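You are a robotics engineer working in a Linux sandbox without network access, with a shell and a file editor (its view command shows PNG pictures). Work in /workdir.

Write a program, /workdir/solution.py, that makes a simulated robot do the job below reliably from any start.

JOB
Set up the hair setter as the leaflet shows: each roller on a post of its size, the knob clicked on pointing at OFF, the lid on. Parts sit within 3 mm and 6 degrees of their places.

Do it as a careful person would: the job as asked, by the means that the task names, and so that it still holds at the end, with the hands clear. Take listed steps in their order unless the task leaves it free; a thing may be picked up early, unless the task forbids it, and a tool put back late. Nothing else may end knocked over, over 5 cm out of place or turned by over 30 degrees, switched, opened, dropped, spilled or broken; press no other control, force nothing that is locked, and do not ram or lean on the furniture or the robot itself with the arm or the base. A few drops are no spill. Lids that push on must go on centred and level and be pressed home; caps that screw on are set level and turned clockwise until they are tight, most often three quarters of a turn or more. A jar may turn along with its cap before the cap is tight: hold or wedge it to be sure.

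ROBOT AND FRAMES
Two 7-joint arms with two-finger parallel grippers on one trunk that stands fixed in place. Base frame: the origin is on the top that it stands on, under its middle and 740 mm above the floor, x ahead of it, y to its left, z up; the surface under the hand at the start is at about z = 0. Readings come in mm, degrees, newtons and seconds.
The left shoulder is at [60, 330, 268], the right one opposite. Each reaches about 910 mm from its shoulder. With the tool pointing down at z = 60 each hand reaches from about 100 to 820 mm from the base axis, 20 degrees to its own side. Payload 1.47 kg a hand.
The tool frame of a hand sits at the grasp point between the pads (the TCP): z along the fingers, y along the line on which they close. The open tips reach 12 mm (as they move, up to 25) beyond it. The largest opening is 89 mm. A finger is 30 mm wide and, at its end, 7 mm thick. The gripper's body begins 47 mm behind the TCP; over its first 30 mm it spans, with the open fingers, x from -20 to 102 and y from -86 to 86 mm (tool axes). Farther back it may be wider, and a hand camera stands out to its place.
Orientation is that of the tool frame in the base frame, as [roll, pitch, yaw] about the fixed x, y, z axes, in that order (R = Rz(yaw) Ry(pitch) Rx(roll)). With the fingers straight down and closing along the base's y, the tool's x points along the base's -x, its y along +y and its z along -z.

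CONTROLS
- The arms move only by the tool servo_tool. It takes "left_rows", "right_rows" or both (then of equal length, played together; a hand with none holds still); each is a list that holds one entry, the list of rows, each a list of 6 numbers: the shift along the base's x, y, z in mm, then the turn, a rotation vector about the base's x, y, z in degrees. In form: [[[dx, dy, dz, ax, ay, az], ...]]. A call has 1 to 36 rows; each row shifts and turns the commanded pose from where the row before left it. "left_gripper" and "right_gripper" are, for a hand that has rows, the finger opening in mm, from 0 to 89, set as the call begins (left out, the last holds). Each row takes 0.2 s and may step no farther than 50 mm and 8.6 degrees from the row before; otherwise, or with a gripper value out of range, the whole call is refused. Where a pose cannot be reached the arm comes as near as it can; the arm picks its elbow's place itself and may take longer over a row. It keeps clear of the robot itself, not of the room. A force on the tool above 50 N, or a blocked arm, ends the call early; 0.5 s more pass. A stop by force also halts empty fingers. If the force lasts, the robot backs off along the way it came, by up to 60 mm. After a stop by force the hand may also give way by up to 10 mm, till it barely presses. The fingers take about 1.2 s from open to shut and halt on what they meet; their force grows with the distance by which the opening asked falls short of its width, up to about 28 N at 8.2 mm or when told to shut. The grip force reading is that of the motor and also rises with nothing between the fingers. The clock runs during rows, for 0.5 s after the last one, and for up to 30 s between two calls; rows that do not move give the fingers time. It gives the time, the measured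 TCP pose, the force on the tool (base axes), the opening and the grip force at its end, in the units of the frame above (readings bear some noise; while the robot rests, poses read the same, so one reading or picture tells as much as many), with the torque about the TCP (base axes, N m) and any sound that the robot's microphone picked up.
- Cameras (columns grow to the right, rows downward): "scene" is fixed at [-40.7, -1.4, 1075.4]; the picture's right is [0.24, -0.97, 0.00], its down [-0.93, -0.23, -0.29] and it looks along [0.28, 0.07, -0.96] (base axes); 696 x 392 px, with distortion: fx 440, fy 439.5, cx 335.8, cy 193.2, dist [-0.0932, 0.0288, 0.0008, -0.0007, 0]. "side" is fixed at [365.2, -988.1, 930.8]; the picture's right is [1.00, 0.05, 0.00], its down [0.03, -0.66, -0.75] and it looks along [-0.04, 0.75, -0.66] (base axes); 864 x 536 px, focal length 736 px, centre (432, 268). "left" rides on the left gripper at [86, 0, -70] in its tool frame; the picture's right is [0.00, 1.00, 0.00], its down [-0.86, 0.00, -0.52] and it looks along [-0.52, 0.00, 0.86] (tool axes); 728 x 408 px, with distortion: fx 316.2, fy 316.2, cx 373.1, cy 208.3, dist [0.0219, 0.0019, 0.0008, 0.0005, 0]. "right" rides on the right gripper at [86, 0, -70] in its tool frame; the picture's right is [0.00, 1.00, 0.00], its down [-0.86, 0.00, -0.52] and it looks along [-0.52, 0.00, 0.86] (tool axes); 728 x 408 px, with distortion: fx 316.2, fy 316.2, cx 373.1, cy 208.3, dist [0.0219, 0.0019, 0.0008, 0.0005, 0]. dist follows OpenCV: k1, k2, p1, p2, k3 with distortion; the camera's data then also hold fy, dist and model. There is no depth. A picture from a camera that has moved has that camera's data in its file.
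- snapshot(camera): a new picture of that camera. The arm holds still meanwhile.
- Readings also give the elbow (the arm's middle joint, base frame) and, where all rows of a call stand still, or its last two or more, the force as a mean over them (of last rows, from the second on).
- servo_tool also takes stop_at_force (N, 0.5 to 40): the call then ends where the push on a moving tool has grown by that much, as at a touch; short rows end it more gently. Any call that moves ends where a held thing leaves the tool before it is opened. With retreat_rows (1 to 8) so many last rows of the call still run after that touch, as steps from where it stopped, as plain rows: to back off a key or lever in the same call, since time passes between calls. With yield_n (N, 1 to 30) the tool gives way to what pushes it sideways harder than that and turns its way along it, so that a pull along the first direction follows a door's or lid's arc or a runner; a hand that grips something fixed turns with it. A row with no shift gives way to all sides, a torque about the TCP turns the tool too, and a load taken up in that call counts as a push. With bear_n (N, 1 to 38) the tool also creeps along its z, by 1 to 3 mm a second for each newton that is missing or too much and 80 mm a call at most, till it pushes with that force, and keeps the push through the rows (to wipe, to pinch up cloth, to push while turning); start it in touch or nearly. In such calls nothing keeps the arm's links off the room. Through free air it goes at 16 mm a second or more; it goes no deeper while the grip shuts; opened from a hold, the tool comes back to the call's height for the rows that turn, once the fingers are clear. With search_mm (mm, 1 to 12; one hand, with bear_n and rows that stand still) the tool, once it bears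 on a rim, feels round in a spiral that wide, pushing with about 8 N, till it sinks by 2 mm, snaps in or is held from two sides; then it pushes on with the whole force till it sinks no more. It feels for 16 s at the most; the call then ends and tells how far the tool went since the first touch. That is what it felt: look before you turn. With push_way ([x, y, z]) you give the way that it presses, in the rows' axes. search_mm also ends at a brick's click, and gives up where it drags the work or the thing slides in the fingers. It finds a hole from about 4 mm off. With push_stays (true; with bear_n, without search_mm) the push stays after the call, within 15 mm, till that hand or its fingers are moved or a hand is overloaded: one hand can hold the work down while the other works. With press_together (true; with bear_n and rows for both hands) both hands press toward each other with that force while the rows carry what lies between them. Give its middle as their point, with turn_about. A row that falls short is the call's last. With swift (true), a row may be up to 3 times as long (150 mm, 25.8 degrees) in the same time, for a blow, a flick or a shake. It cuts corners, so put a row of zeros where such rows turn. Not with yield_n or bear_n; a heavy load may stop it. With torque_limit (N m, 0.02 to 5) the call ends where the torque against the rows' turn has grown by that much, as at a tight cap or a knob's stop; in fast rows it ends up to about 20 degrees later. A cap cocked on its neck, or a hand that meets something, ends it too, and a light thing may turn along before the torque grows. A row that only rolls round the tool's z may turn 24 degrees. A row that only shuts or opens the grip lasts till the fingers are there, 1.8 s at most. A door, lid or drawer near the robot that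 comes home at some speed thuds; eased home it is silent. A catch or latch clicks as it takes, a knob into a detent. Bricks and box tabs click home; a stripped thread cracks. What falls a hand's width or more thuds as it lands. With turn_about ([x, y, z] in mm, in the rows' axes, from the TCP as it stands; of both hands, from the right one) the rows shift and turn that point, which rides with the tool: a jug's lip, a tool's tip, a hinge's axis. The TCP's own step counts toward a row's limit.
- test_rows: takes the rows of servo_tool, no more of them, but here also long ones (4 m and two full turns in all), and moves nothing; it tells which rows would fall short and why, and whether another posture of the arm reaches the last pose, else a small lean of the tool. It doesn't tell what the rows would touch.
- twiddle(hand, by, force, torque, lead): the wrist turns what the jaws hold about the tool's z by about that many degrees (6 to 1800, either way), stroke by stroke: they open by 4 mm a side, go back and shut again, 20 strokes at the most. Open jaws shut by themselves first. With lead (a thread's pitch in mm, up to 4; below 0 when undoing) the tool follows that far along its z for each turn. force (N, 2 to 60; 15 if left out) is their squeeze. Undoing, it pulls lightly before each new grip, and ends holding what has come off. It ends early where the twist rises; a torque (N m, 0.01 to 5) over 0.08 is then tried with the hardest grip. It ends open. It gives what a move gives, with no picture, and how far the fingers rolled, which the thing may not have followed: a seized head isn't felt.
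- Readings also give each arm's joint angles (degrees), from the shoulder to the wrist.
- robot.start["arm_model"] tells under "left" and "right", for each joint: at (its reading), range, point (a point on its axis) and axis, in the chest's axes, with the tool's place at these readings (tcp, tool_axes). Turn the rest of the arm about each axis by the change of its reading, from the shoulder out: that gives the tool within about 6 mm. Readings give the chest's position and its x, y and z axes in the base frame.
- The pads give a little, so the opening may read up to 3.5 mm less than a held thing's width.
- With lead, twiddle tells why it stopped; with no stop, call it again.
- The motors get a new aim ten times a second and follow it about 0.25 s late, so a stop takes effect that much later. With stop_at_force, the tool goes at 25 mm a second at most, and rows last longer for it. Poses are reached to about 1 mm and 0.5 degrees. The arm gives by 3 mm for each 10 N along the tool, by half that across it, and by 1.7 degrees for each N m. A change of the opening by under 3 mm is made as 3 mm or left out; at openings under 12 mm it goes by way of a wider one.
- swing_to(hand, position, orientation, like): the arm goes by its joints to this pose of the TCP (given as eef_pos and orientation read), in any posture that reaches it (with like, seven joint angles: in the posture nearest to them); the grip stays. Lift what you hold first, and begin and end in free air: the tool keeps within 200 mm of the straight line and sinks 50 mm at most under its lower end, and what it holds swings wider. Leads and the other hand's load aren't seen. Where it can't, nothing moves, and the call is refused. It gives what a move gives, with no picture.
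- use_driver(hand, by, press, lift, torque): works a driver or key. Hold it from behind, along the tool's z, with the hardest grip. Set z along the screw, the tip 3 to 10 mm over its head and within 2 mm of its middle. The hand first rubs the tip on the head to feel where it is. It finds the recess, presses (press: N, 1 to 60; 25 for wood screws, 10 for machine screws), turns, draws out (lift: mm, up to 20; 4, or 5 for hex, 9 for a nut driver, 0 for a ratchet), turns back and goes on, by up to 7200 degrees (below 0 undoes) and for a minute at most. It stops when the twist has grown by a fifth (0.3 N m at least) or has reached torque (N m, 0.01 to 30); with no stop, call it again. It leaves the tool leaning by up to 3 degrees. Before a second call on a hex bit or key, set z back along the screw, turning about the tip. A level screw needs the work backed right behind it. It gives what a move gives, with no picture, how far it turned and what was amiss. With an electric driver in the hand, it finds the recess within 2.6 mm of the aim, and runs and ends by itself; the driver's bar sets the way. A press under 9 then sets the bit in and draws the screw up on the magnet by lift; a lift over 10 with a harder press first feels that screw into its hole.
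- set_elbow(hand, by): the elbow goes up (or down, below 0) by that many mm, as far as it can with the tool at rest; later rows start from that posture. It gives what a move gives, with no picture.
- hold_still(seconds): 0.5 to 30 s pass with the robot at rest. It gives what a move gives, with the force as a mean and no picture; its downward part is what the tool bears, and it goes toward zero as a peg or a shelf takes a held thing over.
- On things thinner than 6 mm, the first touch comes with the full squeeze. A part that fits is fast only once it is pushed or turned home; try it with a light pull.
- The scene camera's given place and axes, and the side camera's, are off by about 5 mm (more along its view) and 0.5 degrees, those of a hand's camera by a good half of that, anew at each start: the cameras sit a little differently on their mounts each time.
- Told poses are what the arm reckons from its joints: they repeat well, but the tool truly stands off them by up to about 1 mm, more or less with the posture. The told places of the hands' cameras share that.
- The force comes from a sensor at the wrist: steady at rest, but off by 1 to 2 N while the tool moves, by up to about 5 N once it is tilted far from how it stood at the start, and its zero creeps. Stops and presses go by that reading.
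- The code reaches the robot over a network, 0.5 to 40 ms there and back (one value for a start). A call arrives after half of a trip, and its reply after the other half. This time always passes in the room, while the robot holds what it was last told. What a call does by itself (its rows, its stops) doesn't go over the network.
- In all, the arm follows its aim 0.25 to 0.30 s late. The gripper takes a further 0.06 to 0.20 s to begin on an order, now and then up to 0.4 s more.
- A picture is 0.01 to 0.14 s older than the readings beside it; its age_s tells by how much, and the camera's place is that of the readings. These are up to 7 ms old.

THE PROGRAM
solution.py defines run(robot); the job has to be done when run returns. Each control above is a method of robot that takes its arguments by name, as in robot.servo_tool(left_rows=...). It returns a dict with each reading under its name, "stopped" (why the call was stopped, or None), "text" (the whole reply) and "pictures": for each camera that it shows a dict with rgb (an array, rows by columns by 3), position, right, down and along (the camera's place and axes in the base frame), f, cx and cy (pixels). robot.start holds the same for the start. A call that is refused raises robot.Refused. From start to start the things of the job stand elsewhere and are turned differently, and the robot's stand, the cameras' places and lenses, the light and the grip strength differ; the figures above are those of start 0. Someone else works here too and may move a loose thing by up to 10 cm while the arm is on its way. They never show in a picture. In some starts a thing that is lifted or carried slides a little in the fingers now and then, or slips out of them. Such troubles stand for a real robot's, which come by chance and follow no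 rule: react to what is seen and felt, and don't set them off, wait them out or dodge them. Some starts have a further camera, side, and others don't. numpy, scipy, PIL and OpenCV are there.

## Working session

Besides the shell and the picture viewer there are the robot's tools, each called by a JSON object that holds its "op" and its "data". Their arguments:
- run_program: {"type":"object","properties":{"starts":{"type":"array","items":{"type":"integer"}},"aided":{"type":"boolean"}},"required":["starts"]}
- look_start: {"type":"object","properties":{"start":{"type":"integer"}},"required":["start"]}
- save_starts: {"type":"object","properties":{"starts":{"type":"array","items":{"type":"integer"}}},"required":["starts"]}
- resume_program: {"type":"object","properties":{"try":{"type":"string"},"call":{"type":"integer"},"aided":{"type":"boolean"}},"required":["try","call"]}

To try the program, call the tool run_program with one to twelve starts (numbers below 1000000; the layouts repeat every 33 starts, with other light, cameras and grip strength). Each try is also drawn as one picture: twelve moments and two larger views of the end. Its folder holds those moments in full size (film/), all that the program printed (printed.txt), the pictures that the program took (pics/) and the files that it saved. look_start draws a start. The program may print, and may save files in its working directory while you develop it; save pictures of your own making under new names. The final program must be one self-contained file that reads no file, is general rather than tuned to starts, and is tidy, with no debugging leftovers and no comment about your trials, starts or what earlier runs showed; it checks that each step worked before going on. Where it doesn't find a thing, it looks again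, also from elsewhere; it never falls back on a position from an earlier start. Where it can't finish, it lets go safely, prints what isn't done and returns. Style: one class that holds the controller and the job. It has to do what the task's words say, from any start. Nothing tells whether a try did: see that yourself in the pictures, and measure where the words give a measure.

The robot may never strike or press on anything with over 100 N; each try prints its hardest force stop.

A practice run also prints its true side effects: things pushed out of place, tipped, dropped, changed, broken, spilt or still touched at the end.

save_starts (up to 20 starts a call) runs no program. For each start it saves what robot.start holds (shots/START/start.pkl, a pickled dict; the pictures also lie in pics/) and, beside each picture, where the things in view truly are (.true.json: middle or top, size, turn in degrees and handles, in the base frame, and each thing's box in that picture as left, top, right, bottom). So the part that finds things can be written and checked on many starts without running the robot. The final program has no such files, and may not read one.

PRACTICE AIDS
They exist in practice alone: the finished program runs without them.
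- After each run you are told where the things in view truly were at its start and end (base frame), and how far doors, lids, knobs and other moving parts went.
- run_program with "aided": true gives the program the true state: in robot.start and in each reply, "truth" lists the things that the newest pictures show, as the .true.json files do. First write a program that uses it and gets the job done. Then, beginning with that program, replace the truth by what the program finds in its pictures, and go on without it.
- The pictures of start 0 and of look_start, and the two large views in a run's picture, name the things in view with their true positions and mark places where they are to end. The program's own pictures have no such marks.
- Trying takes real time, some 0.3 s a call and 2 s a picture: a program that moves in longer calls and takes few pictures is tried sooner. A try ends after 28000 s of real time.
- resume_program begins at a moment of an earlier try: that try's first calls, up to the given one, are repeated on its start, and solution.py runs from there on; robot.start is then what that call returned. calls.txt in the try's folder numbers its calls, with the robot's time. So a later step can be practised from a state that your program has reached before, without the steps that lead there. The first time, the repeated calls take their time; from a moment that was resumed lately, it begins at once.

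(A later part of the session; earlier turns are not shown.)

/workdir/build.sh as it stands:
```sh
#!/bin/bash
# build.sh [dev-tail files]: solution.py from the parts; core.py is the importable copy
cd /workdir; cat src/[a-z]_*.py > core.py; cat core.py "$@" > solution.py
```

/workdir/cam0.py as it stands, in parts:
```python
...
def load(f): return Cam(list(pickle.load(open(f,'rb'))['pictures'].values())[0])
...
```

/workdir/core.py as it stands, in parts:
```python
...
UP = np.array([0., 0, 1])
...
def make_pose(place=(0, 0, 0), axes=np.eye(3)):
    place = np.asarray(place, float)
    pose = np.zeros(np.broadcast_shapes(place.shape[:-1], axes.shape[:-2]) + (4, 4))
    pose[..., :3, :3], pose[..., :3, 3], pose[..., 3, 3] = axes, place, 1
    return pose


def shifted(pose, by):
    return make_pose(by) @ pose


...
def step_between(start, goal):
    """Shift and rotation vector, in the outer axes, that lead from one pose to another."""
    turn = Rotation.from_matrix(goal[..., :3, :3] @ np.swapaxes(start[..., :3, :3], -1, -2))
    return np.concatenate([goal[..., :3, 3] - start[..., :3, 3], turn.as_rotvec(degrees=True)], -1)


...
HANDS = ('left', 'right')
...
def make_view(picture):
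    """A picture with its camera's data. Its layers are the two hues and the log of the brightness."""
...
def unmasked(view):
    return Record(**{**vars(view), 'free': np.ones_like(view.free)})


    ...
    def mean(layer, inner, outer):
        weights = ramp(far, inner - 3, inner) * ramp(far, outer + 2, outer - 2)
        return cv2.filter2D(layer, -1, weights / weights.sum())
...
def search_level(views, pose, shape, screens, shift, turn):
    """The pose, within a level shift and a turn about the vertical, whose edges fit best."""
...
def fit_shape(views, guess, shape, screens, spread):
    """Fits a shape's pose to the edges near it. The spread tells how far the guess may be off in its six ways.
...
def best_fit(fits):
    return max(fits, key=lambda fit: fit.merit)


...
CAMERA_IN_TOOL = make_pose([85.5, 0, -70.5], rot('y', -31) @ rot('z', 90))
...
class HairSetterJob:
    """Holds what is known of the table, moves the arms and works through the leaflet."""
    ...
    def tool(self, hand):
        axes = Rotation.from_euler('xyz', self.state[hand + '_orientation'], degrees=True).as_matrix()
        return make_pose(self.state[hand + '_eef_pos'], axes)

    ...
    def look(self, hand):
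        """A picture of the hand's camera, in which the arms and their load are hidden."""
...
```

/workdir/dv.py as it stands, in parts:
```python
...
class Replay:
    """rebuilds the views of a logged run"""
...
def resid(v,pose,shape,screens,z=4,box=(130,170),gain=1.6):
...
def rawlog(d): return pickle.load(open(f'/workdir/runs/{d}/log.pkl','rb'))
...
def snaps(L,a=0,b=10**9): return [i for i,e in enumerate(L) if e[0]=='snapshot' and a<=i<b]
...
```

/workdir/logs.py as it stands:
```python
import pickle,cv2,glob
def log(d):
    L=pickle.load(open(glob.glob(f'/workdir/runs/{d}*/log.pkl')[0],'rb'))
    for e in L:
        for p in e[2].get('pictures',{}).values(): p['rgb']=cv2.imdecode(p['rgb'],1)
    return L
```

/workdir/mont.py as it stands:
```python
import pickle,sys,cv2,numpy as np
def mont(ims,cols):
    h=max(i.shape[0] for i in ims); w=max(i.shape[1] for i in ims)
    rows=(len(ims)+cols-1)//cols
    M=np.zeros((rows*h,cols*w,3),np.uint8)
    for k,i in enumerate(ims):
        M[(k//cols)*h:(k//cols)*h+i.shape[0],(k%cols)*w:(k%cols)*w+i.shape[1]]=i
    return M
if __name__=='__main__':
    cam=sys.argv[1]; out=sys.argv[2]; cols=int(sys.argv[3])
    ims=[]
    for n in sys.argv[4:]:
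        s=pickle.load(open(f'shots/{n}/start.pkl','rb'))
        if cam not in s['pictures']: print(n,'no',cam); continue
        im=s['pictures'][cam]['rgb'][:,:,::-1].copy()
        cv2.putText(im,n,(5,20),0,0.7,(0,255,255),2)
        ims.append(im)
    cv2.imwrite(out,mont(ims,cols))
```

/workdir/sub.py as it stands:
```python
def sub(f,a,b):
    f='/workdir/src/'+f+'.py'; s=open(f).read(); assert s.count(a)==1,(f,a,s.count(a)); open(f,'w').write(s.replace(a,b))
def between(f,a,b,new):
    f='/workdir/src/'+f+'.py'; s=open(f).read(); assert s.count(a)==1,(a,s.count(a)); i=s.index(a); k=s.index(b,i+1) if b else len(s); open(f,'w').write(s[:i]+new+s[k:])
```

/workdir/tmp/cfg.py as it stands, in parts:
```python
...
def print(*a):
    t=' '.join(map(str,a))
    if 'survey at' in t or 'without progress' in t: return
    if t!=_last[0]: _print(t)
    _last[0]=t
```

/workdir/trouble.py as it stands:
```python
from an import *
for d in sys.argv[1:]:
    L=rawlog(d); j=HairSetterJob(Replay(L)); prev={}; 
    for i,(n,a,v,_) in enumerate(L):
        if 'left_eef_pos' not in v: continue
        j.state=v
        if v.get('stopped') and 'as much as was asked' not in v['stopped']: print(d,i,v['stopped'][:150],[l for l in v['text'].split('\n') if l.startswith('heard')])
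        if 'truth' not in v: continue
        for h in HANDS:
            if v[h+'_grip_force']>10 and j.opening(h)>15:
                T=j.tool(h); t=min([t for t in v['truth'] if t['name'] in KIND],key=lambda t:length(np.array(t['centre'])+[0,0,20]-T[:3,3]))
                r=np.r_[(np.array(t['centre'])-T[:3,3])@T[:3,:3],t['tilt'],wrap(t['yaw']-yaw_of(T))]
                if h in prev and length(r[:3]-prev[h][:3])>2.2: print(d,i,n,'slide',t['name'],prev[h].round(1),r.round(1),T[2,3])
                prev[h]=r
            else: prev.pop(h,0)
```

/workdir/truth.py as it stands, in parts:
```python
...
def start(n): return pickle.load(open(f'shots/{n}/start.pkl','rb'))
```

{"op": "run_program", "data": {"starts": [3,5,10,13], "aided": true}}

```text
start 3: the program ran to its end; ended at 2175 s after 1134 calls; force stops 0; side effects: none; picture: runs/017_start3/film.png
truly, at the start (base frame, mm): hair setter base middle [288.0, 63.0, 46.0], turned -87.0 degrees; large roller middle [438.0, 258.0, 31.0], turned 137.0 degrees; large roller middle [423.0, 502.0, 31.0], turned 51.0 degrees; large roller middle [216.0, 305.0, 31.0], turned -118.0 degrees; large roller middle [127.0, 433.0, 31.0], turned -53.0 degrees; medium roller middle [122.0, 249.0, 31.0], turned 101.0 degrees; medium roller middle [342.0, 253.0, 31.0], turned -53.0 degrees; medium roller middle [382.0, 371.0, 31.0], turned 102.0 degrees; medium roller middle [247.0, 364.0, 31.0], turned -81.0 degrees; small roller middle [241.0, 242.0, 31.0], turned -114.0 degrees; small roller middle [401.0, 326.0, 31.0], turned 122.0 degrees; small roller middle [308.0, 315.0, 31.0], turned 1.0 degrees; small roller middle [469.0, 125.0, 31.0], turned -49.0 degrees; clip holder middle [213.0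, -176.0, 21.0], turned 68.0 degrees; setter lid middle [438.0, -196.0, 48.0], turned -82.0 degrees; heat knob middle [348.0, -388.0, 9.0], turned 126.0 degrees
truly, at the end (base frame, mm): hair setter base middle [288.0, 63.0, 46.0], turned -87.0 degrees; large roller middle [332.0, 78.0, 73.0], turned -84.0 degrees; large roller middle [327.0, 170.0, 73.0], turned 38.0 degrees; large roller middle [329.0, 123.0, 73.0], turned -90.0 degrees; large roller middle [335.0, 32.0, 73.0], turned -171.0 degrees; medium roller middle [283.0, 121.0, 73.0], turned 52.0 degrees; medium roller middle [280.0, 168.0, 73.0], turned -91.0 degrees; medium roller middle [285.0, 76.0, 73.0], turned 75.0 degrees; medium roller middle [287.0, 29.0, 73.0], turned -107.0 degrees; small roller middle [238.0, 165.0, 73.0], turned -140.0 degrees; small roller middle [240.0, 120.0, 73.0], turned 96.0 degrees; small roller middle [243.0, 73.0, 73.0], turned -27.0 degrees; small roller middle [292.0, 53.0, 52.0], turned -86.0 degrees; clip holder middle [335.0, -38.0, 63.0], turned -85.0 degrees; setter lid middle [335.0, 58.0, 113.0], turned -86.0 degrees; heat knob middle [254.0, -42.0, 52.0], turned -86.0 degrees
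  DROP large D 62 [370. 169. 208.]
Looking again: the large roller has left the fingers.
Looking again: a large roller is not where it was.
  DROP medium C 450 [279. 167. 208.]
Looking again: the medium roller has left the fingers.
  DROP small D 642 [342.  77. 216.]
Looking again: the small roller has left the fingers.
Looking again: there is no way to bring a small roller home.
  GAVE UP small 1345
  DROP knob C 1378 [254. -42. 203.]
Looking again: the knob has left the fingers.
  DROP holder C 1455 [334. -38. 204.]
Looking again: the clip holder has left the fingers.
  DROP lid D 1532 [344.  28. 244.]
Looking again: the lid has left the fingers.
Looking again: a lid is not where it was.
  GAVE UP lid 1753
t 2175.0 real 2416

start 5: the program ran to its end; ended at 1169 s after 747 calls; force stops 0; side effects: none; picture: runs/017_start5/film.png
truly, at the start (base frame, mm): hair setter base middle [359.0, 243.0, 46.0], turned -166.0 degrees; large roller middle [513.0, 442.0, 31.0], turned -72.0 degrees; large roller middle [591.0, 676.0, 31.0], turned 109.0 degrees; large roller middle [144.0, 568.0, 31.0], turned -90.0 degrees; large roller middle [258.0, 724.0, 31.0], turned 47.0 degrees; medium roller middle [292.0, 619.0, 31.0], turned -68.0 degrees; medium roller middle [403.0, 413.0, 31.0], turned 49.0 degrees; medium roller middle [353.0, 593.0, 31.0], turned -124.0 degrees; medium roller middle [399.0, 644.0, 31.0], turned 158.0 degrees; small roller middle [175.0, 452.0, 31.0], turned 171.0 degrees; small roller middle [454.0, 606.0, 31.0], turned 179.0 degrees; small roller middle [323.0, 485.0, 31.0], turned -162.0 degrees; small roller middle [538.0, 382.0, 31.0], turned 88.0 degrees; clip holder middle [212.0, 55.0, 21.0], turned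 96.0 degrees; setter lid middle [384.0, -129.0, 48.0], turned 106.0 degrees; heat knob middle [106.0, 23.0, 9.0], turned -144.0 degrees
truly, at the end (base frame, mm): hair setter base middle [359.0, 243.0, 46.0], turned -166.0 degrees; large roller middle [472.0, 226.0, 73.0], turned 56.0 degrees; large roller middle [427.0, 215.0, 73.0], turned 19.0 degrees; large roller middle [338.0, 193.0, 73.0], turned 76.0 degrees; large roller middle [382.0, 204.0, 73.0], turned 46.0 degrees; medium roller middle [416.0, 260.0, 73.0], turned -69.0 degrees; medium roller middle [326.0, 238.0, 73.0], turned -17.0 degrees; medium roller middle [461.0, 271.0, 73.0], turned -175.0 degrees; medium roller middle [372.0, 249.0, 73.0], turned 126.0 degrees; small roller middle [317.0, 279.0, 73.0], turned 39.0 degrees; small roller middle [451.0, 312.0, 73.0], turned 117.0 degrees; small roller middle [406.0, 301.0, 73.0], turned -173.0 degrees; small roller middle [361.0, 290.0, 73.0], turned 174.0 degrees; clip holder middle [268.0, 180.0, 63.0], turned -170.0 degrees; setter lid middle [394.0, -92.0, 48.0], turned 167.0 degrees; heat knob middle [250.0, 258.0, 52.0], turned -164.0 degrees
  DROP large D 58 [498. 275. 210.]
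Looking again: the large roller has left the fingers.
Looking again: a large roller is not where it was.
Looking again: the large roller has left the fingers.
  DROP medium C 497 [459. 271. 208.]
Looking again: the medium roller has left the fingers.
  DROP small D 675 [430. 363. 210.]
Looking again: the small roller has left the fingers.
  DROP knob C 864 [254. 256. 203.]
Looking again: the knob has left the fingers.
  DROP holder C 954 [267. 180. 203.]
Looking again: the clip holder has left the fingers.
  DROP lid D 1020 [422. 166. 262.]
Looking again: the lid has left the fingers.
Looking again: there is no way to bring a lid home.
Looking again: a lid is not where it was.
Looking again: there is no way to bring a lid home.
Looking again: a lid is not where it was.
Looking again: there is no way to bring a lid home.
  GAVE UP lid 1199
t 1168.7 real 1269

start 10: the program ran to its end; ended at 2036 s after 1148 calls; force stops 0; side effects: none; picture: runs/017_start10/film.png
truly, at the start (base frame, mm): hair setter base middle [343.0, -287.0, 46.0], turned -106.0 degrees; large roller middle [541.0, 20.0, 31.0], turned 59.0 degrees; large roller middle [462.0, 138.0, 31.0], turned -168.0 degrees; large roller middle [157.0, -9.0, 31.0], turned -68.0 degrees; large roller middle [147.0, 140.0, 31.0], turned -81.0 degrees; medium roller middle [226.0, 51.0, 31.0], turned -70.0 degrees; medium roller middle [354.0, 9.0, 31.0], turned -26.0 degrees; medium roller middle [294.0, 82.0, 31.0], turned -31.0 degrees; medium roller middle [210.0, 137.0, 31.0], turned -152.0 degrees; small roller middle [122.0, -103.0, 31.0], turned -52.0 degrees; small roller middle [282.0, -37.0, 31.0], turned -101.0 degrees; small roller middle [284.0, -85.0, 31.0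], turned -116.0 degrees; small roller middle [374.0, -93.0, 31.0], turned -133.0 degrees; clip holder middle [139.0, -184.0, 21.0], turned -88.0 degrees; setter lid middle [374.0, -655.0, 48.0], turned 84.0 degrees; heat knob middle [125.0, -573.0, 9.0], turned 91.0 degrees
truly, at the end (base frame, mm): hair setter base middle [342.0, -287.0, 46.0], turned -106.0 degrees; large roller middle [376.0, -331.0, 73.0], turned 41.0 degrees; large roller middle [413.0, -198.0, 73.0], turned 131.0 degrees; large roller middle [389.0, -286.0, 73.0], turned -159.0 degrees; large roller middle [401.0, -242.0, 73.0], turned -171.0 degrees; medium roller middle [344.0, -274.0, 73.0], turned -124.0 degrees; medium roller middle [368.0, -185.0, 73.0], turned -24.0 degrees; medium roller middle [331.0, -319.0, 73.0], turned -36.0 degrees; medium roller middle [356.0, -230.0, 73.0], turned 148.0 degrees; small roller middle [290.0, -307.0, 73.0], turned -98.0 degrees; small roller middle [303.0, -263.0, 73.0], turned -149.0 degrees; small roller middle [315.0, -218.0, 73.0], turned -117.0 degrees; small roller middle [339.0, -163.0, 73.0], turned -165.0 degrees; clip holder middle [353.0, -398.0, 63.0], turned -104.0 degrees; setter lid middle [498.0, -326.0, 77.0], turned 74.0 degrees; heat knob middle [276.0, -376.0, 52.0], turned -107.0 degrees
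  DROP large D 52 [ 457. -157.  208.]
Looking again: the large roller has left the fingers.
  DROP medium C 366 [ 369. -184.  208.]
Looking again: the medium roller has left the fingers.
  DROP small D 795 [ 323. -136.  210.]
Looking again: the small roller has left the fingers.
Looking again: the fingers have met something.
Looking again: there is no way to bring a small roller home.
  GAVE UP small 1253
Looking again: the knob has left the fingers.
  DROP holder C 1421 [ 354. -394.  203.]
Looking again: the clip holder has left the fingers.
  DROP lid D 1491 [ 380. -300.  246.]
Looking again: the lid has left the fingers.
Looking again: a lid is not where it was.
  GAVE UP lid 1754
t 2036.3 real 2098

start 13: the program ran to its end; ended at 3665 s after 1797 calls; force stops 0; side effects: none; picture: runs/017_start13/film.png
truly, at the start (base frame, mm): hair setter base middle [355.0, -101.0, 46.0], turned 84.0 degrees; large roller middle [524.0, 184.0, 31.0], turned 14.0 degrees; large roller middle [397.0, 304.0, 31.0], turned 74.0 degrees; large roller middle [131.0, 156.0, 31.0], turned -111.0 degrees; large roller middle [160.0, 232.0, 31.0], turned 148.0 degrees; medium roller middle [224.0, 212.0, 31.0], turned 128.0 degrees; medium roller middle [206.0, 82.0, 31.0], turned -54.0 degrees; medium roller middle [320.0, 232.0, 31.0], turned -81.0 degrees; medium roller middle [317.0, 298.0, 31.0], turned -75.0 degrees; small roller middle [379.0, 115.0, 31.0], turned -88.0 degrees; small roller middle [490.0, 256.0, 31.0], turned -73.0 degrees; small roller middle [286.0, 177.0, 31.0], turned -122.0 degrees; small roller middle [429.0, 86.0, 31.0], turned 97.0 degrees; clip holder middle [180.0, -89.0, 21.0], turned 149.0 degrees; setter lid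 middle [364.0, -474.0, 48.0], turned 83.0 degrees; heat knob middle [175.0, -427.0, 9.0], turned 115.0 degrees
truly, at the end (base frame, mm): hair setter base middle [355.0, -101.0, 46.0], turned 84.0 degrees; large roller middle [310.0, -109.0, 73.0], turned -74.0 degrees; large roller middle [315.0, -63.0, 73.0], turned 65.0 degrees; large roller middle [300.0, -201.0, 73.0], turned -178.0 degrees; large roller middle [305.0, -154.0, 73.0], turned 66.0 degrees; medium roller middle [361.0, -68.0, 73.0], turned 115.0 degrees; medium roller middle [347.0, -205.0, 73.0], turned -150.0 degrees; medium roller middle [335.0, 160.0, 13.0], turned -116.0 degrees; medium roller middle [319.0, 306.0, 31.0], turned -76.0 degrees; small roller middle [392.0, 106.0, 31.0], turned -124.0 degrees; small roller middle [490.0, 256.0, 31.0], turned -73.0 degrees; small roller middle [340.0, 260.0, 11.0], turned -90.0 degrees; small roller middle [429.0, 86.0, 31.0], turned 97.0 degrees; clip holder middle [326.0, 6.0, 63.0], turned 85.0 degrees; setter lid middle [431.0, -219.0, 86.0], turned 64.0 degrees; heat knob middle [419.0, -51.0, 56.0], turned -31.0 degrees
Looking again: a large roller is not where it was.
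  DROP large D 109 [375. -57. 208.]
Looking again: the large roller has left the fingers.
Looking again: a large roller is not where it was.
Looking again: the setter is not where it was.
Looking again: a large roller is not where it was.
  DROP medium C 579 [ 347. -206.  207.]
Looking again: the medium roller has left the fingers.
Looking again: a medium roller is not where it was.
  GAVE UP medium 1292
Looking again: a small roller is not where it was.
Looking again: the fingers have met something.
Looking again: a small roller is not where it was.
  GAVE UP small 1815
Looking again: the arm does not reach.
  DROP knob C 1884 [405. -14. 203.]
Looking again: the knob has left the fingers.
Looking again: it found no way there; nothing moved.
Looking again: there is no way to bring a knob home.
  GAVE UP knob 2545
  DROP holder C 2575 [329.   2. 204.]
Looking again: the clip holder has left the fingers.
  DROP lid D 2635 [ 355. -198.  246.]
Looking again: the lid has left the fingers.
Looking again: there is no way to bring a lid home.
  GAVE UP lid 2780
t 3664.5 real 3784
```

```bash
cd /workdir && python trouble.py 017_start{3,5,10,13} | cut -c1-170; python tl.py 017_start13 large 109 480 | grep -v align | cut -c1-135 | head -60
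```

```text
017_start3 403 stopped in row 5 (left hand): it sank and bears again, or is held from two sides; the commanded pose is now the measured one []
017_start3 1529 servo_tool slide setter lid [ -1.2  -0.7  54.    0.  -30.4] [ -1.1  -0.4  60.    0.  -29.5] 240.0
017_start5 370 stopped in row 5 (left hand): the held thing left the tool; the commanded pose is now the measured one []
017_start5 640 swing_to slide medium roller [ 0.2  0.4 35.5  0.  16. ] [ 0.8 -0.  38.2  1.  14.6] 204.2
017_start10 112 stopped (right hand): the held thing left the tool; the commanded pose is now the measured one ['heard: thud']
017_start10 414 stopped in row 7 (right hand): the held thing left the tool; the commanded pose is now the measured one []
017_start10 507 stopped in row 3 (right hand): the held thing left the tool; the commanded pose is now the measured one ['heard: thud']
017_start10 882 swing_to slide small roller [-0.5 -0.6 35.9  0.  79.1] [-0.9  0.1 38.3  1.  76. ] 205.3
017_start10 1288 stopped (right hand): the held thing left the tool; the commanded pose is now the measured one ['heard: thud']
017_start10 1328 swing_to slide heat knob [ -8.9  -1.   24.9 118.  -68.3] [ -3.4  -0.5  25.8  58.  -87.3] 767.3
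017_start10 1385 servo_tool slide heat knob [-0.2 -0.3 21.   0.  45.3] [ 0.5  0.1 18.2  0.  45.8] 103.2
017_start10 1488 servo_tool slide setter lid [   0.8    0.7   53.7    0.  -165.1] [   0.1    0.1   57.6    1.  -167.1] 240.6
017_start10 1489 swing_to slide setter lid [   0.1    0.1   57.6    1.  -167.1] [   1.4   -2.9   60.7    4.  -167.4] 242.7
017_start13 664 stopped (right hand): the held thing left the tool; the commanded pose is now the measured one ['heard: thud']
144    fit_fallen 0.00 0 [330.7  -6.4  16. ] lean 90 to 0 true [333.0, 1.0, 64.0] tilt 102 yaw 65.0
145    examine 0.61 154 [333.2  -3.1  60.7] lean 120 to 165 true [333.0, 1.0, 64.0] tilt 102 yaw 65.0
153    inspect 0.85 106 [394.5 302.1  31. ] lean 0 to 179 true [397.0, 304.0, 31.0] tilt 0 yaw 74.0
164    inspect 0.50 62 [393.5 300.4  31. ] lean 0 to -180 true [397.0, 304.0, 31.0] tilt 0 yaw 74.0
200    fit_fallen 0.40 151 [397.8 304.1  31. ] lean 0 to 148 true [397.0, 304.0, 31.0] tilt 0 yaw 74.0
201    examine 0.96 361 [397.7 304.2  38.5] lean 1 to -128 true [397.0, 304.0, 31.0] tilt 0 yaw 74.0
211    fit_fallen 0.00 0 [326.9   1.4  16. ] lean 90 to 0 true [333.0, 1.0, 64.0] tilt 102 yaw 65.0
212    examine 0.87 238 [332.6   1.   64.5] lean 102 to 151 true [333.0, 1.0, 64.0] tilt 102 yaw 65.0
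218    inspect 0.92 84 [332.4   1.4  64.5] lean 102 to 151 true [333.0, 1.0, 64.0] tilt 102 yaw 65.0
227    inspect 0.93 85 [332.8   1.   64.5] lean 102 to 151 true [333.0, 1.0, 64.0] tilt 102 yaw 65.0
234 r 22.0 30.8 [347.6  -8.1  82.9] z [ 0.18 -0.1  -0.98] [-0.  0. -0.] true [332.0, 1.0, 64.0] tilt 102 yaw 64.0
240 r ): the force on the to 30.8 [500.5 139.9  30.7] z [ 0.  0. -1.] [-0.  0.  0.] true [501.0, 161.0, 16.0] tilt 90 yaw -1.0
241 r 38.0 38.0 [500.5 140.   30.6] z [ 0.  0. -1.] [-0.  0. -0.] true [502.0, 161.0, 16.0] tilt 90 yaw 0.0
250    inspect 1.00 62 [501.4 158.7  16. ] lean 90 to 89 true [502.0, 161.0, 16.0] tilt 90 yaw 0.0
260    inspect 0.64 45 [503.  154.7  16. ] lean 90 to 88 true [502.0, 161.0, 16.0] tilt 90 yaw 0.0
268 l 22.0 31.2 [504.1 181.9  32.2] z [-0.02 -0.5  -0.87] [ 0.  0. -0.] true [503.0, 160.0, 16.0] tilt 90 yaw -2.0
276 l 38.0 38.4 [503.7 424.6  53.6] z [-0.23  0.84 -0.5 ] [ 0. -0. -0.] true [499.0, 440.0, 31.0] tilt 0 yaw 2.0
283    inspect 0.88 109 [397.1 304.2  38.5] lean 1 to -127 true [397.0, 304.0, 31.0] tilt 0 yaw 74.0
295    inspect 0.81 101 [397.  304.1  38.5] lean 1 to -126 true [397.0, 304.0, 31.0] tilt 0 yaw 74.0
304 l 22.0 31.6 [397.  303.1  74. ] z [ 0.    0.01 -1.  ] [ 0. -0. -0.] true [397.0, 304.0, 31.0] tilt 0 yaw 74.0
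316 l : the force on the too 31.6 [315.1 -64.1 116.1] z [ 0. -0. -1.] [0. 0. 1.] true [315.0, -64.0, 73.0] tilt 0 yaw 66.0
317 l 38.0 37.6 [315.6 -63.4 116.3] z [ 0. -0. -1.] [ 0.  0. -0.] true [315.0, -63.0, 73.0] tilt 0 yaw 65.0
327    inspect 0.94 116 [500.2 437.6  31. ] lean 0 to -50 true [499.0, 440.0, 31.0] tilt 0 yaw 2.0
332    inspect 0.33 41 [502.3 435.8  31. ] lean 0 to -73 true [499.0, 440.0, 31.0] tilt 0 yaw 2.0
368    fit_fallen 0.51 138 [499.4 439.8  31. ] lean 180 to -30 true [499.0, 440.0, 31.0] tilt 0 yaw 2.0
369    examine 0.95 359 [499.5 440.1  38.2] lean 1 to -153 true [499.0, 440.0, 31.0] tilt 0 yaw 2.0
375    inspect 0.94 116 [499.2 439.9  38.2] lean 1 to -155 true [499.0, 440.0, 31.0] tilt 0 yaw 2.0
381    inspect 0.93 115 [499.5 440.1  38.2] lean 1 to -159 true [499.0, 440.0, 31.0] tilt 0 yaw 2.0
385 l 22.0 32.0 [498.9 440.5  73.5] z [ 0.01  0.01 -1.  ] [-0.  0. -0.] true [499.0, 440.0, 31.0] tilt 0 yaw 2.0
397 l : the force on the too 32.0 [ 310.  -108.4  116. ] z [-0.   -0.01 -1.  ] [0. 0. 1.] true [310.0, -109.0, 73.0] tilt 0 yaw -74.0
398 l 38.0 38.0 [ 309.9 -108.4  115.9] z [-0.   -0.01 -1.  ] [ 0. -0.  0.] true [310.0, -109.0, 73.0] tilt 0 yaw -74.0
433    inspect 0.99 122 [130.8 155.2  31. ] lean 0 to 105 true [131.0, 156.0, 31.0] tilt 0 yaw -111.0
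442    inspect 0.91 112 [130.9 155.8  31. ] lean 0 to 127 true [131.0, 156.0, 31.0] tilt 0 yaw -111.0
449 r 22.0 31.6 [135.4 156.9  66.1] z [-0.25 -0.06 -0.97] [-0.  0.  0.] true [131.0, 156.0, 31.0] tilt 0 yaw -111.0
461 r ): the force on the to 31.6 [ 302.7 -204.4  108.1] z [-0.16  0.2  -0.97] [-0.  0.  1.] true [300.0, -201.0, 73.0] tilt 0 yaw -178
462 r 38.0 38.0 [ 302.7 -204.5  108.1] z [-0.16  0.2  -0.97] [0. 0. 0.] true [300.0, -201.0, 73.0] tilt 0 yaw -178.0
472    inspect 0.93 116 [159.5 231.6  31. ] lean 0 to 134 true [160.0, 232.0, 31.0] tilt 0 yaw 148.0
```

```bash
cd /workdir && export OMP_NUM_THREADS=1 && ls runs; cat > tmp/cal.py <<'E'
import sys,time,glob; sys.path.insert(0,'/workdir')
from dv import *
out=[]
for p in sorted(glob.glob('runs/*/log.pkl')):
    d=p.split('/')[1]
    if int(d[:3])<9: continue
    L=rawlog(d); r=Replay(L); j=HairSetterJob(r); V={}
    for i,(n,a,v,_) in enumerate(L[:40]):
        if 'left_eef_pos' in v: j.state=v
        if n=='snapshot' and a['camera'] in HANDS and len(V.get(a['camera'],[]))<2:
            h=a['camera']; q=dict(v['pictures'][h]); q['rgb']=cv2.imdecode(q['rgb'],1); r.pic={'pictures':{h:q}}; V.setdefault(h,[]).append(j.look(h))
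    for h,vs in V.items():
        if len(vs)==2 and vs[0].opening>80 and vs[1].opening<20: out.append((d,h,vs))
pickle.dump(out,open('tmp/calviews.pkl','wb')); print(len(out))
E
python tmp/cal.py; cat > tmp/cal2.py <<'E'
import sys,time,glob; sys.path.insert(0,'/workdir')
from dv import *
ims=[]
for d,h,views in pickle.load(open('tmp/calviews.pkl','rb')):
    told, bare, spread = views[0].pose, [unmasked(view) for view in views], (6, 6, 6, .2, .2, .4)
    pose = search_level(bare[1:], told, finger_shape, [], 11, 0); s=f'{d} {h[0]} {step_between(told,pose)[:2]}'
    for some in (bare[1:], bare):
        f=fit_shape(some, make_pose(pose[:3, 3], told[:3, :3]), finger_shape, [], spread); pose=f.pose
        s+=f' {f.share:.2f} {step_between(told,pose)[:3]}'
    fs=[]
    for z in (-9,-6,-3,0,3,6,9):
        fs.append(fit_shape(bare,search_level(bare, shifted(told,UP*z), finger_shape, [], 11, 0),finger_shape,[],spread))
    f=best_fit(fs)
    print(s,'|',f'{f.share:.2f} {f.count}',step_between(told,f.pose)[:3])
E
python tmp/cal2.py
```

```text
003_start0
004_start0
005_start38
005_start39
005_start42
005_start43
005_start53
005_start54
005_start59
005_start62
006_start0
007_start0
008_start0
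008_start41
008_start46
008_start48
009_start41
010_start41
011_start41
012_start0
013_start0
013_start2
014_start1
014_start11
014_start22
014_start29
014_start6
014_start9
015_start22
016_start3
016_start5
016_start7
016_start8
017_start10
017_start13
017_start3
017_start5
38
009_start41 l [ 6. -1.] 1.00 [ 2.71 -1.28 -5.52] 0.99 [ 2.67 -1.22 -5.38] | 0.99 218 [ 2.66 -1.22 -5.39]
009_start41 r [ 7. -4.] 0.96 [ 5.18 -3.05  3.2 ] 0.98 [ 5.06 -2.92  3.48] | 0.98 213 [ 5.05 -2.92  3.47]
012_start0 l [-6. -5.] 1.00 [-3.77 -4.38  4.02] 0.96 [-3.25 -4.71  4.12] | 0.96 211 [-3.27 -4.71  4.11]
012_start0 r [2. 2.] 1.00 [ 2.46  2.05 -1.37] 0.99 [ 2.75  2.03 -0.96] | 0.99 218 [ 2.73  2.03 -0.96]
013_start0 l [-6. -5.] 1.00 [-3.44 -4.19  4.19] 0.95 [-3.38 -3.88  3.98] | 0.95 210 [-3.41 -3.87  3.96]
013_start0 r [2. 2.] 1.00 [ 2.54  2.12 -1.47] 1.00 [ 2.81  2.11 -0.98] | 1.00 219 [ 2.79  2.11 -0.99]
013_start2 l [-4.  3.] 0.99 [-3.75  2.56  3.41] 0.97 [-3.46  2.58  3.99] | 0.97 214 [-3.5   2.58  3.96]
013_start2 r [-1.  3.] 0.87 [-1.15  2.57  1.23] 0.92 [-0.93  2.44  1.16] | 0.93 204 [-0.95  2.45  1.14]
014_start1 l [-2. -4.] 1.00 [-0.53 -3.99  2.47] 1.00 [-0.6  -3.58  2.27] | 1.00 220 [-0.62 -3.58  2.25]
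014_start1 r [0. 0.] 0.97 [ 0.45 -0.13 -0.65] 0.99 [ 0.59 -0.17 -0.58] | 0.99 218 [ 0.58 -0.17 -0.58]
014_start11 l [-1. -2.] 1.00 [-1.21 -2.17 -0.69] 0.97 [-1.21 -2.19 -0.19] | 0.97 213 [-1.23 -2.19 -0.2 ]
014_start11 r [ 1. -1.] 0.93 [ 0.78 -0.56  4.48] 0.95 [ 0.85 -0.65  4.11] | 0.95 208 [ 0.83 -0.65  4.1 ]
014_start22 l [-1. -1.] 0.99 [-1.01 -0.95  0.08] 0.99 [-0.91 -0.84  0.21] | 0.99 217 [-0.94 -0.83  0.2 ]
014_start22 r [2. 0.] 0.97 [ 2.02 -0.24  1.94] 0.72 [ 1.63 -0.89  1.3 ] | 0.73 161 [ 2.09 -0.88  1.98]
014_start29 l [-3. -1.] 0.95 [-0.18 -0.99  4.69] 0.95 [-0.04 -1.04  5.52] | 0.95 209 [-0.06 -1.04  5.51]
014_start29 r [ 0. -1.] 0.99 [-0.31 -1.06 -2.51] 0.97 [-0.46 -1.03 -1.94] | 0.98 215 [-0.43 -1.03 -1.93]
014_start6 l [1. 0.] 1.00 [-1.83  0.15 -5.85] 1.00 [-1.93  0.15 -4.94] | 1.00 220 [-1.93  0.15 -4.94]
014_start6 r [1. 2.] 1.00 [ 0.77  2.47 -5.56] 1.00 [ 0.73  2.37 -4.71] | 1.00 220 [ 0.71  2.37 -4.71]
014_start9 l [ 3. -3.] 0.96 [ 2.46 -2.48  1.26] 0.98 [ 2.37 -2.52  2.19] | 0.99 217 [ 2.37 -2.52  2.18]
014_start9 r [-1.  0.] 1.00 [-0.54  0.04 -2.25] 1.00 [-0.27  0.05 -2.77] | 1.00 219 [-0.28  0.05 -2.78]
015_start22 l [-1. -1.] 1.00 [-0.72 -0.75  1.06] 0.99 [-0.49 -0.64  0.35] | 0.99 218 [-0.52 -0.64  0.33]
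015_start22 r [2. 0.] 0.97 [1.89 0.18 1.38] 0.98 [2.   0.12 2.02] | 0.98 216 [2.   0.13 2.01]
016_start3 l [-1. -2.] 0.97 [-1.22 -1.62  1.04] 0.98 [-1.38 -1.6   1.4 ] | 0.98 216 [-1.38 -1.6   1.4 ]
016_start3 r [3. 0.] 1.00 [ 3.39  0.22 -1.32] 0.99 [ 3.5   0.22 -1.29] | 0.99 217 [ 3.49  0.23 -1.3 ]
016_start5 l [-3. -2.] 0.67 [-3.06 -1.86  1.61] 0.85 [-1.45 -1.62  4.28] | 0.85 188 [-1.44 -1.61  4.28]
016_start5 r [-1. -1.] 1.00 [-1.43 -1.1   3.73] 1.00 [-1.36 -1.13  3.94] | 1.00 219 [-1.37 -1.13  3.93]
016_start7 l [-3.  1.] 1.00 [-0.56  1.21  4.11] 0.99 [-0.5   1.23  4.77] | 0.99 217 [-0.54  1.22  4.75]
016_start7 r [-2.  4.] 0.83 [0.33 3.73 2.38] 0.90 [0.39 3.68 2.29] | 0.90 199 [0.41 3.69 2.3 ]
016_start8 l [-2.  0.] 1.00 [-1.59  0.36  0.14] 0.99 [-1.32  0.33  0.11] | 0.99 217 [-1.35  0.33  0.09]
016_start8 r [2. 1.] 0.99 [ 2.18  1.37 -3.46] 1.00 [ 2.23  1.37 -3.65] | 1.00 219 [ 2.22  1.37 -3.66]
017_start10 l [-1. -2.] 1.00 [ 2.18 -2.17  5.46] 1.00 [ 2.37 -2.3   5.56] | 1.00 218 [ 2.35 -2.3   5.55]
017_start10 r [3. 1.] 0.77 [ 1.04  1.08 -5.85] 0.89 [ 0.57  0.91 -5.25] | 0.89 195 [ 0.56  0.91 -5.25]
017_start13 l [-6. -2.] 0.41 [-7.22 -1.33 -2.54] 0.49 [-5.63 -1.29 -0.6 ] | 1.00 220 [-1.7  -1.17  5.99]
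017_start13 r [4. 0.] 0.85 [ 1.41 -0.34 -4.9 ] 0.77 [ 1.26 -1.08 -5.14] | 0.81 179 [ 1.47 -1.11 -4.81]
017_start3 l [-1. -2.] 0.97 [-1.22 -1.62  1.24] 0.98 [-1.37 -1.6   1.42] | 0.98 216 [-1.37 -1.6   1.42]
017_start3 r [3. 0.] 1.00 [ 3.39  0.2  -1.26] 0.98 [ 3.6   0.19 -1.38] | 0.98 216 [ 3.58  0.19 -1.38]
017_start5 l [-3. -2.] 0.68 [-2.67 -2.03  1.87] 0.84 [-1.51 -2.11  4.21] | 0.84 184 [-1.51 -2.11  4.21]
017_start5 r [-1. -1.] 1.00 [-1.19 -0.72  3.83] 1.00 [-0.97 -0.61  3.87] | 1.00 219 [-0.97 -0.61  3.86]
```

```bash
cd /workdir && export OMP_NUM_THREADS=1 && python - <<'E'
from sub import *
between('f_job','        told, bare, spread =','        for view in views:\n            view.pose','''        told, bare = views[0].pose, [unmasked(view) for view in views]
        guesses = [search_level(bare, shifted(told, UP * z), finger_shape, [], 11, 0) for z in range(-12, 13, 3)]
        fit = best_fit(fit_shape(bare, guess, finger_shape, [], (6, 6, 6, .2, .2, .4)) for guess in guesses)
        self.mounts[hand] = np.linalg.inv(fit.pose) @ told
''')
E
./build.sh; cat > tmp/cal3.py <<'E'
import sys,time,glob; sys.path.insert(0,'/workdir')
from dv import *
ims=[]
for d,h,views in pickle.load(open('tmp/calviews.pkl','rb')):
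    if (d,h[0]) not in (('017_start13','r'),('016_start5','l'),('014_start22','r')): continue
    told, bare = views[0].pose, [unmasked(view) for view in views]
    f=best_fit(fit_shape(bare,search_level(bare, shifted(told,UP*z), finger_shape, [], 11, 0),finger_shape,[],(6,6,6,.2,.2,.4)) for z in range(-12,13,3))
    print([w.opening for w in bare],step_between(told,f.pose))
    ims.append(np.hstack([resid(bare[0],f.pose,finger_shape,[],z=2,box=(400,130)),resid(bare[1],f.pose,finger_shape,[],z=2,box=(200,130))]))
cv2.imwrite('tmp/c1.png',np.vstack(ims))
E
python tmp/cal3.py
```

```text
[88.8, 15.7] [ 2.83 -0.95  3.24  0.15  0.05  1.12]
[88.9, 15.6] [-1.44 -1.61  4.28 -0.14 -0.02 -0.48]
[88.8, 16.0] [ 1.47 -1.11 -4.81  0.31  0.06  0.68]
```

View /workdir/tmp/c1.png

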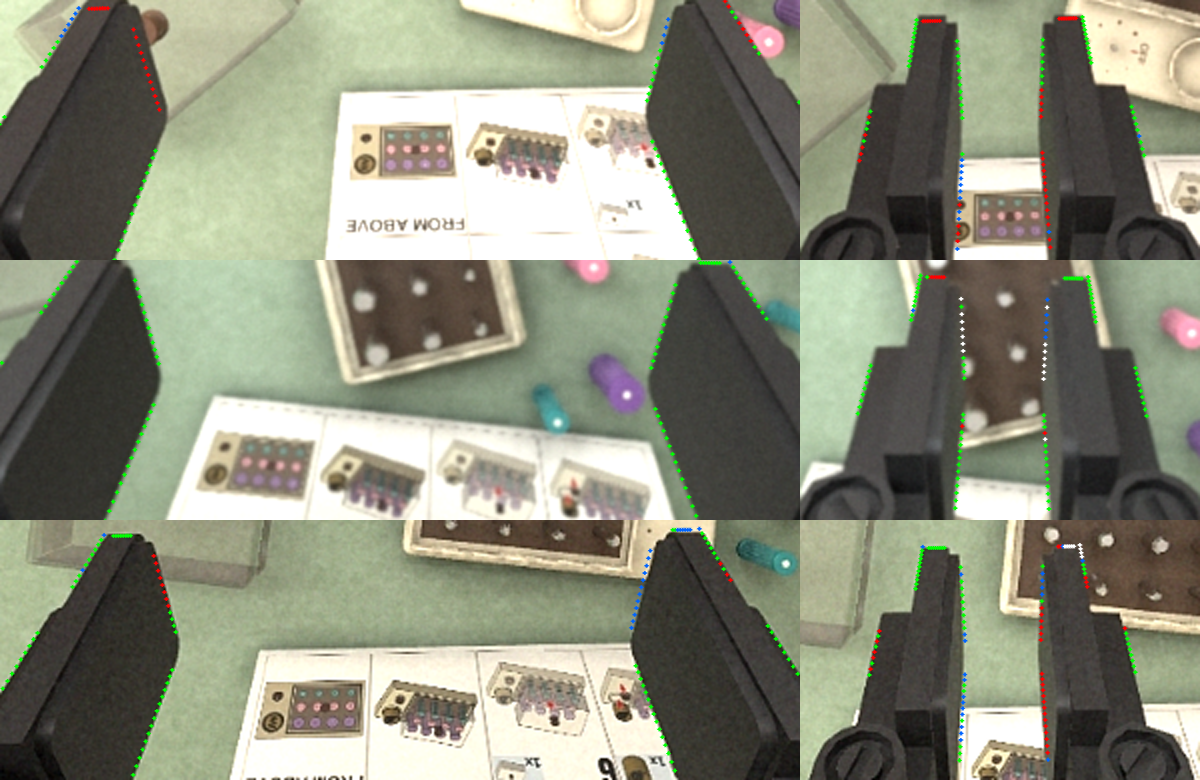

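```bash
cd /workdir && export OMP_NUM_THREADS=1 && cat > tmp/cal4.py <<'E'
import sys,time,glob; sys.path.insert(0,'/workdir')
from dv import *
for d,h,views in pickle.load(open('tmp/calviews.pkl','rb')):
    told, bare = views[0].pose, [unmasked(view) for view in views]
    f=best_fit(fit_shape(bare,search_level(bare, shifted(told,UP*z), finger_shape, [], 11, 0),finger_shape,[],(6,6,6,.2,.2,.4)) for z in range(-12,13,3))
    g=[fit_shape([b],f.pose,finger_shape,[],(3,3,3,.01,.01,.01)) for b in bare]
    print(d,h[0],'%.2f'%f.share,step_between(views[0].pose,views[1].pose),step_between(*[np.linalg.inv(w.tool)@w.pose for w in views])[:3],['%.2f'%x.share for x in g],step_between(g[0].pose,g[1].pose)[:3])
L=rawlog('017_start13'); print([k for k in L[snaps(L)[0]][2]], L[snaps(L)[0]][2]['text'][:300])
E
python tmp/cal4.py | grep -v " [lr] \(1.00\|0.99\|0.98\)"
```

```text
012_start0 l 0.96 [-0.1  -0.1  -0.1   0.01  0.   -0.01] [ 0.09 -0.1   0.05] ['0.93', '1.00'] [-0.36 -0.13  0.04]
013_start0 l 0.95 [ 0.    0.1  -0.1   0.01 -0.01  0.01] [ 0.   0.1 -0. ] ['0.91', '1.00'] [-0.07  0.15  0.21]
013_start2 l 0.97 [-0.1   0.    0.    0.01  0.    0.  ] [ 0.14  0.   -0.03] ['0.93', '0.99'] [-0.23 -0.03 -0.63]
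013_start2 r 0.93 [ 0.1  -0.6   0.1   0.31  0.03  0.01] [ 0.22 -0.2  -0.02] ['0.98', '0.87'] [-0.1  -0.07  0.02]
014_start11 l 0.97 [-0.1   0.   -0.1   0.   -0.01  0.  ] [-0.  0.  0.] ['0.94', '1.00'] [-0.06 -0.03 -0.56]
014_start11 r 0.95 [ 0.    0.   -0.1  -0.01 -0.01 -0.  ] [ 0. -0.  0.] ['0.96', '0.93'] [-0.12 -0.03  0.32]
014_start22 r 0.74 [-0.1  -0.4   0.6  -0.01 -0.04  0.01] [-0.  -0.6 -0. ] ['0.81', '0.95'] [-0.79 -0.34 -1.19]
014_start29 l 0.95 [ 0.    0.   -0.1  -0.01  0.01 -0.01] [0.  0.1 0. ] ['0.96', '0.95'] [-0.08 -0.01 -0.88]
016_start5 l 0.85 [ 0.   0.  -0.1  0.   0.   0. ] [ 0.  0. -0.] ['0.95', '0.75'] [-0.1   0.02 -0.33]
016_start7 r 0.90 [-0.1   0.    0.3  -0.01 -0.01  0.01] [ 0.05  0.   -0.09] ['0.96', '0.83'] [-0.06 -0.01  0.05]
017_start10 r 0.89 [ 0.1  -0.1  -0.1   0.    0.01  0.  ] [-0.09  0.   -0.05] ['1.00', '0.76'] [ 0.31 -0.09 -0.72]
017_start13 r 0.81 [-0.4  -0.4   0.2   0.   -0.03 -0.02] [-0.36 -0.4   0.02] ['0.99', '0.83'] [-0.1  -0.56 -0.6 ]
017_start5 l 0.84 [ 0.1  -0.1  -0.1  -0.    0.   -0.01] [-0.09 -0.1  -0.05] ['0.95', '0.70'] [ 0.11 -0.11 -0.19]
['stopped', 'text', 'taken', 'truth', 'pictures'] taken
```

```bash
cd /workdir && export OMP_NUM_THREADS=1 && cat > tmp/cal5.py <<'E'
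import sys,time,glob; sys.path.insert(0,'/workdir')
from dv import *; from truth import *
E=np.array([step_between(CAMERA_IN_TOOL,np.linalg.inv(v[1].tool)@v[1].pose) for d,h,v in pickle.load(open('tmp/calviews.pkl','rb'))]); print(E.mean(0),E.std(0))
E=[]
for n in range(40):
    s=start(n); j=HairSetterJob(Record(start=s))
    E+=[step_between(CAMERA_IN_TOOL,np.linalg.inv(j.tool(h))@make_view(s['pictures'][h]).pose) for h in HANDS]
E=np.array(E); print(E.mean(0),E.std(0))
E
python tmp/cal5.py
```

```text
[ 0.57 -0.35  0.02  0.02 -0.12 -0.01] [0.56 0.57 0.14 0.06 0.04 0.05]
[ 0.59 -0.32  0.07  0.02 -0.12 -0.01] [0.57 0.58 0.18 0.06 0.06 0.06]
```

```bash
cd /workdir && export OMP_NUM_THREADS=1 && cat > tmp/cal6.py <<'E'
import sys,time,glob; sys.path.insert(0,'/workdir')
from dv import *
def cp(p): return make_pose(p['position'],Rotation.from_matrix(np.array([p[k] for k in('right','down','along')]).T).as_matrix())
for d in ('015_start22','017_start13'):
    L=rawlog(d); j=HairSetterJob(Replay(L)); T={h:np.linalg.inv(cp(L[0][2]['pictures'][h]))@j.tool(h) for h in HANDS}; E=[]
    for n,a,v,_ in L:
        if 'left_eef_pos' in v: j.state=v
        if n=='snapshot': h=a['camera']; E.append(step_between(j.tool(h),cp(v['pictures'][h])@T[h]))
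    E=np.array(E); print(E.mean(0),E.std(0),np.abs(E).max(0))
E
python tmp/cal6.py
```

```text
[ 0.03  0.08 -0.05  0.07  0.04 -0.01] [0.18 0.19 0.25 0.06 0.06 0.03] [0.59 0.52 0.64 0.17 0.17 0.09]
[-0.08 -0.   -0.02 -0.    0.01 -0.03] [0.23 0.22 0.21 0.05 0.05 0.05] [0.65 0.71 0.87 0.19 0.2  0.14]
```

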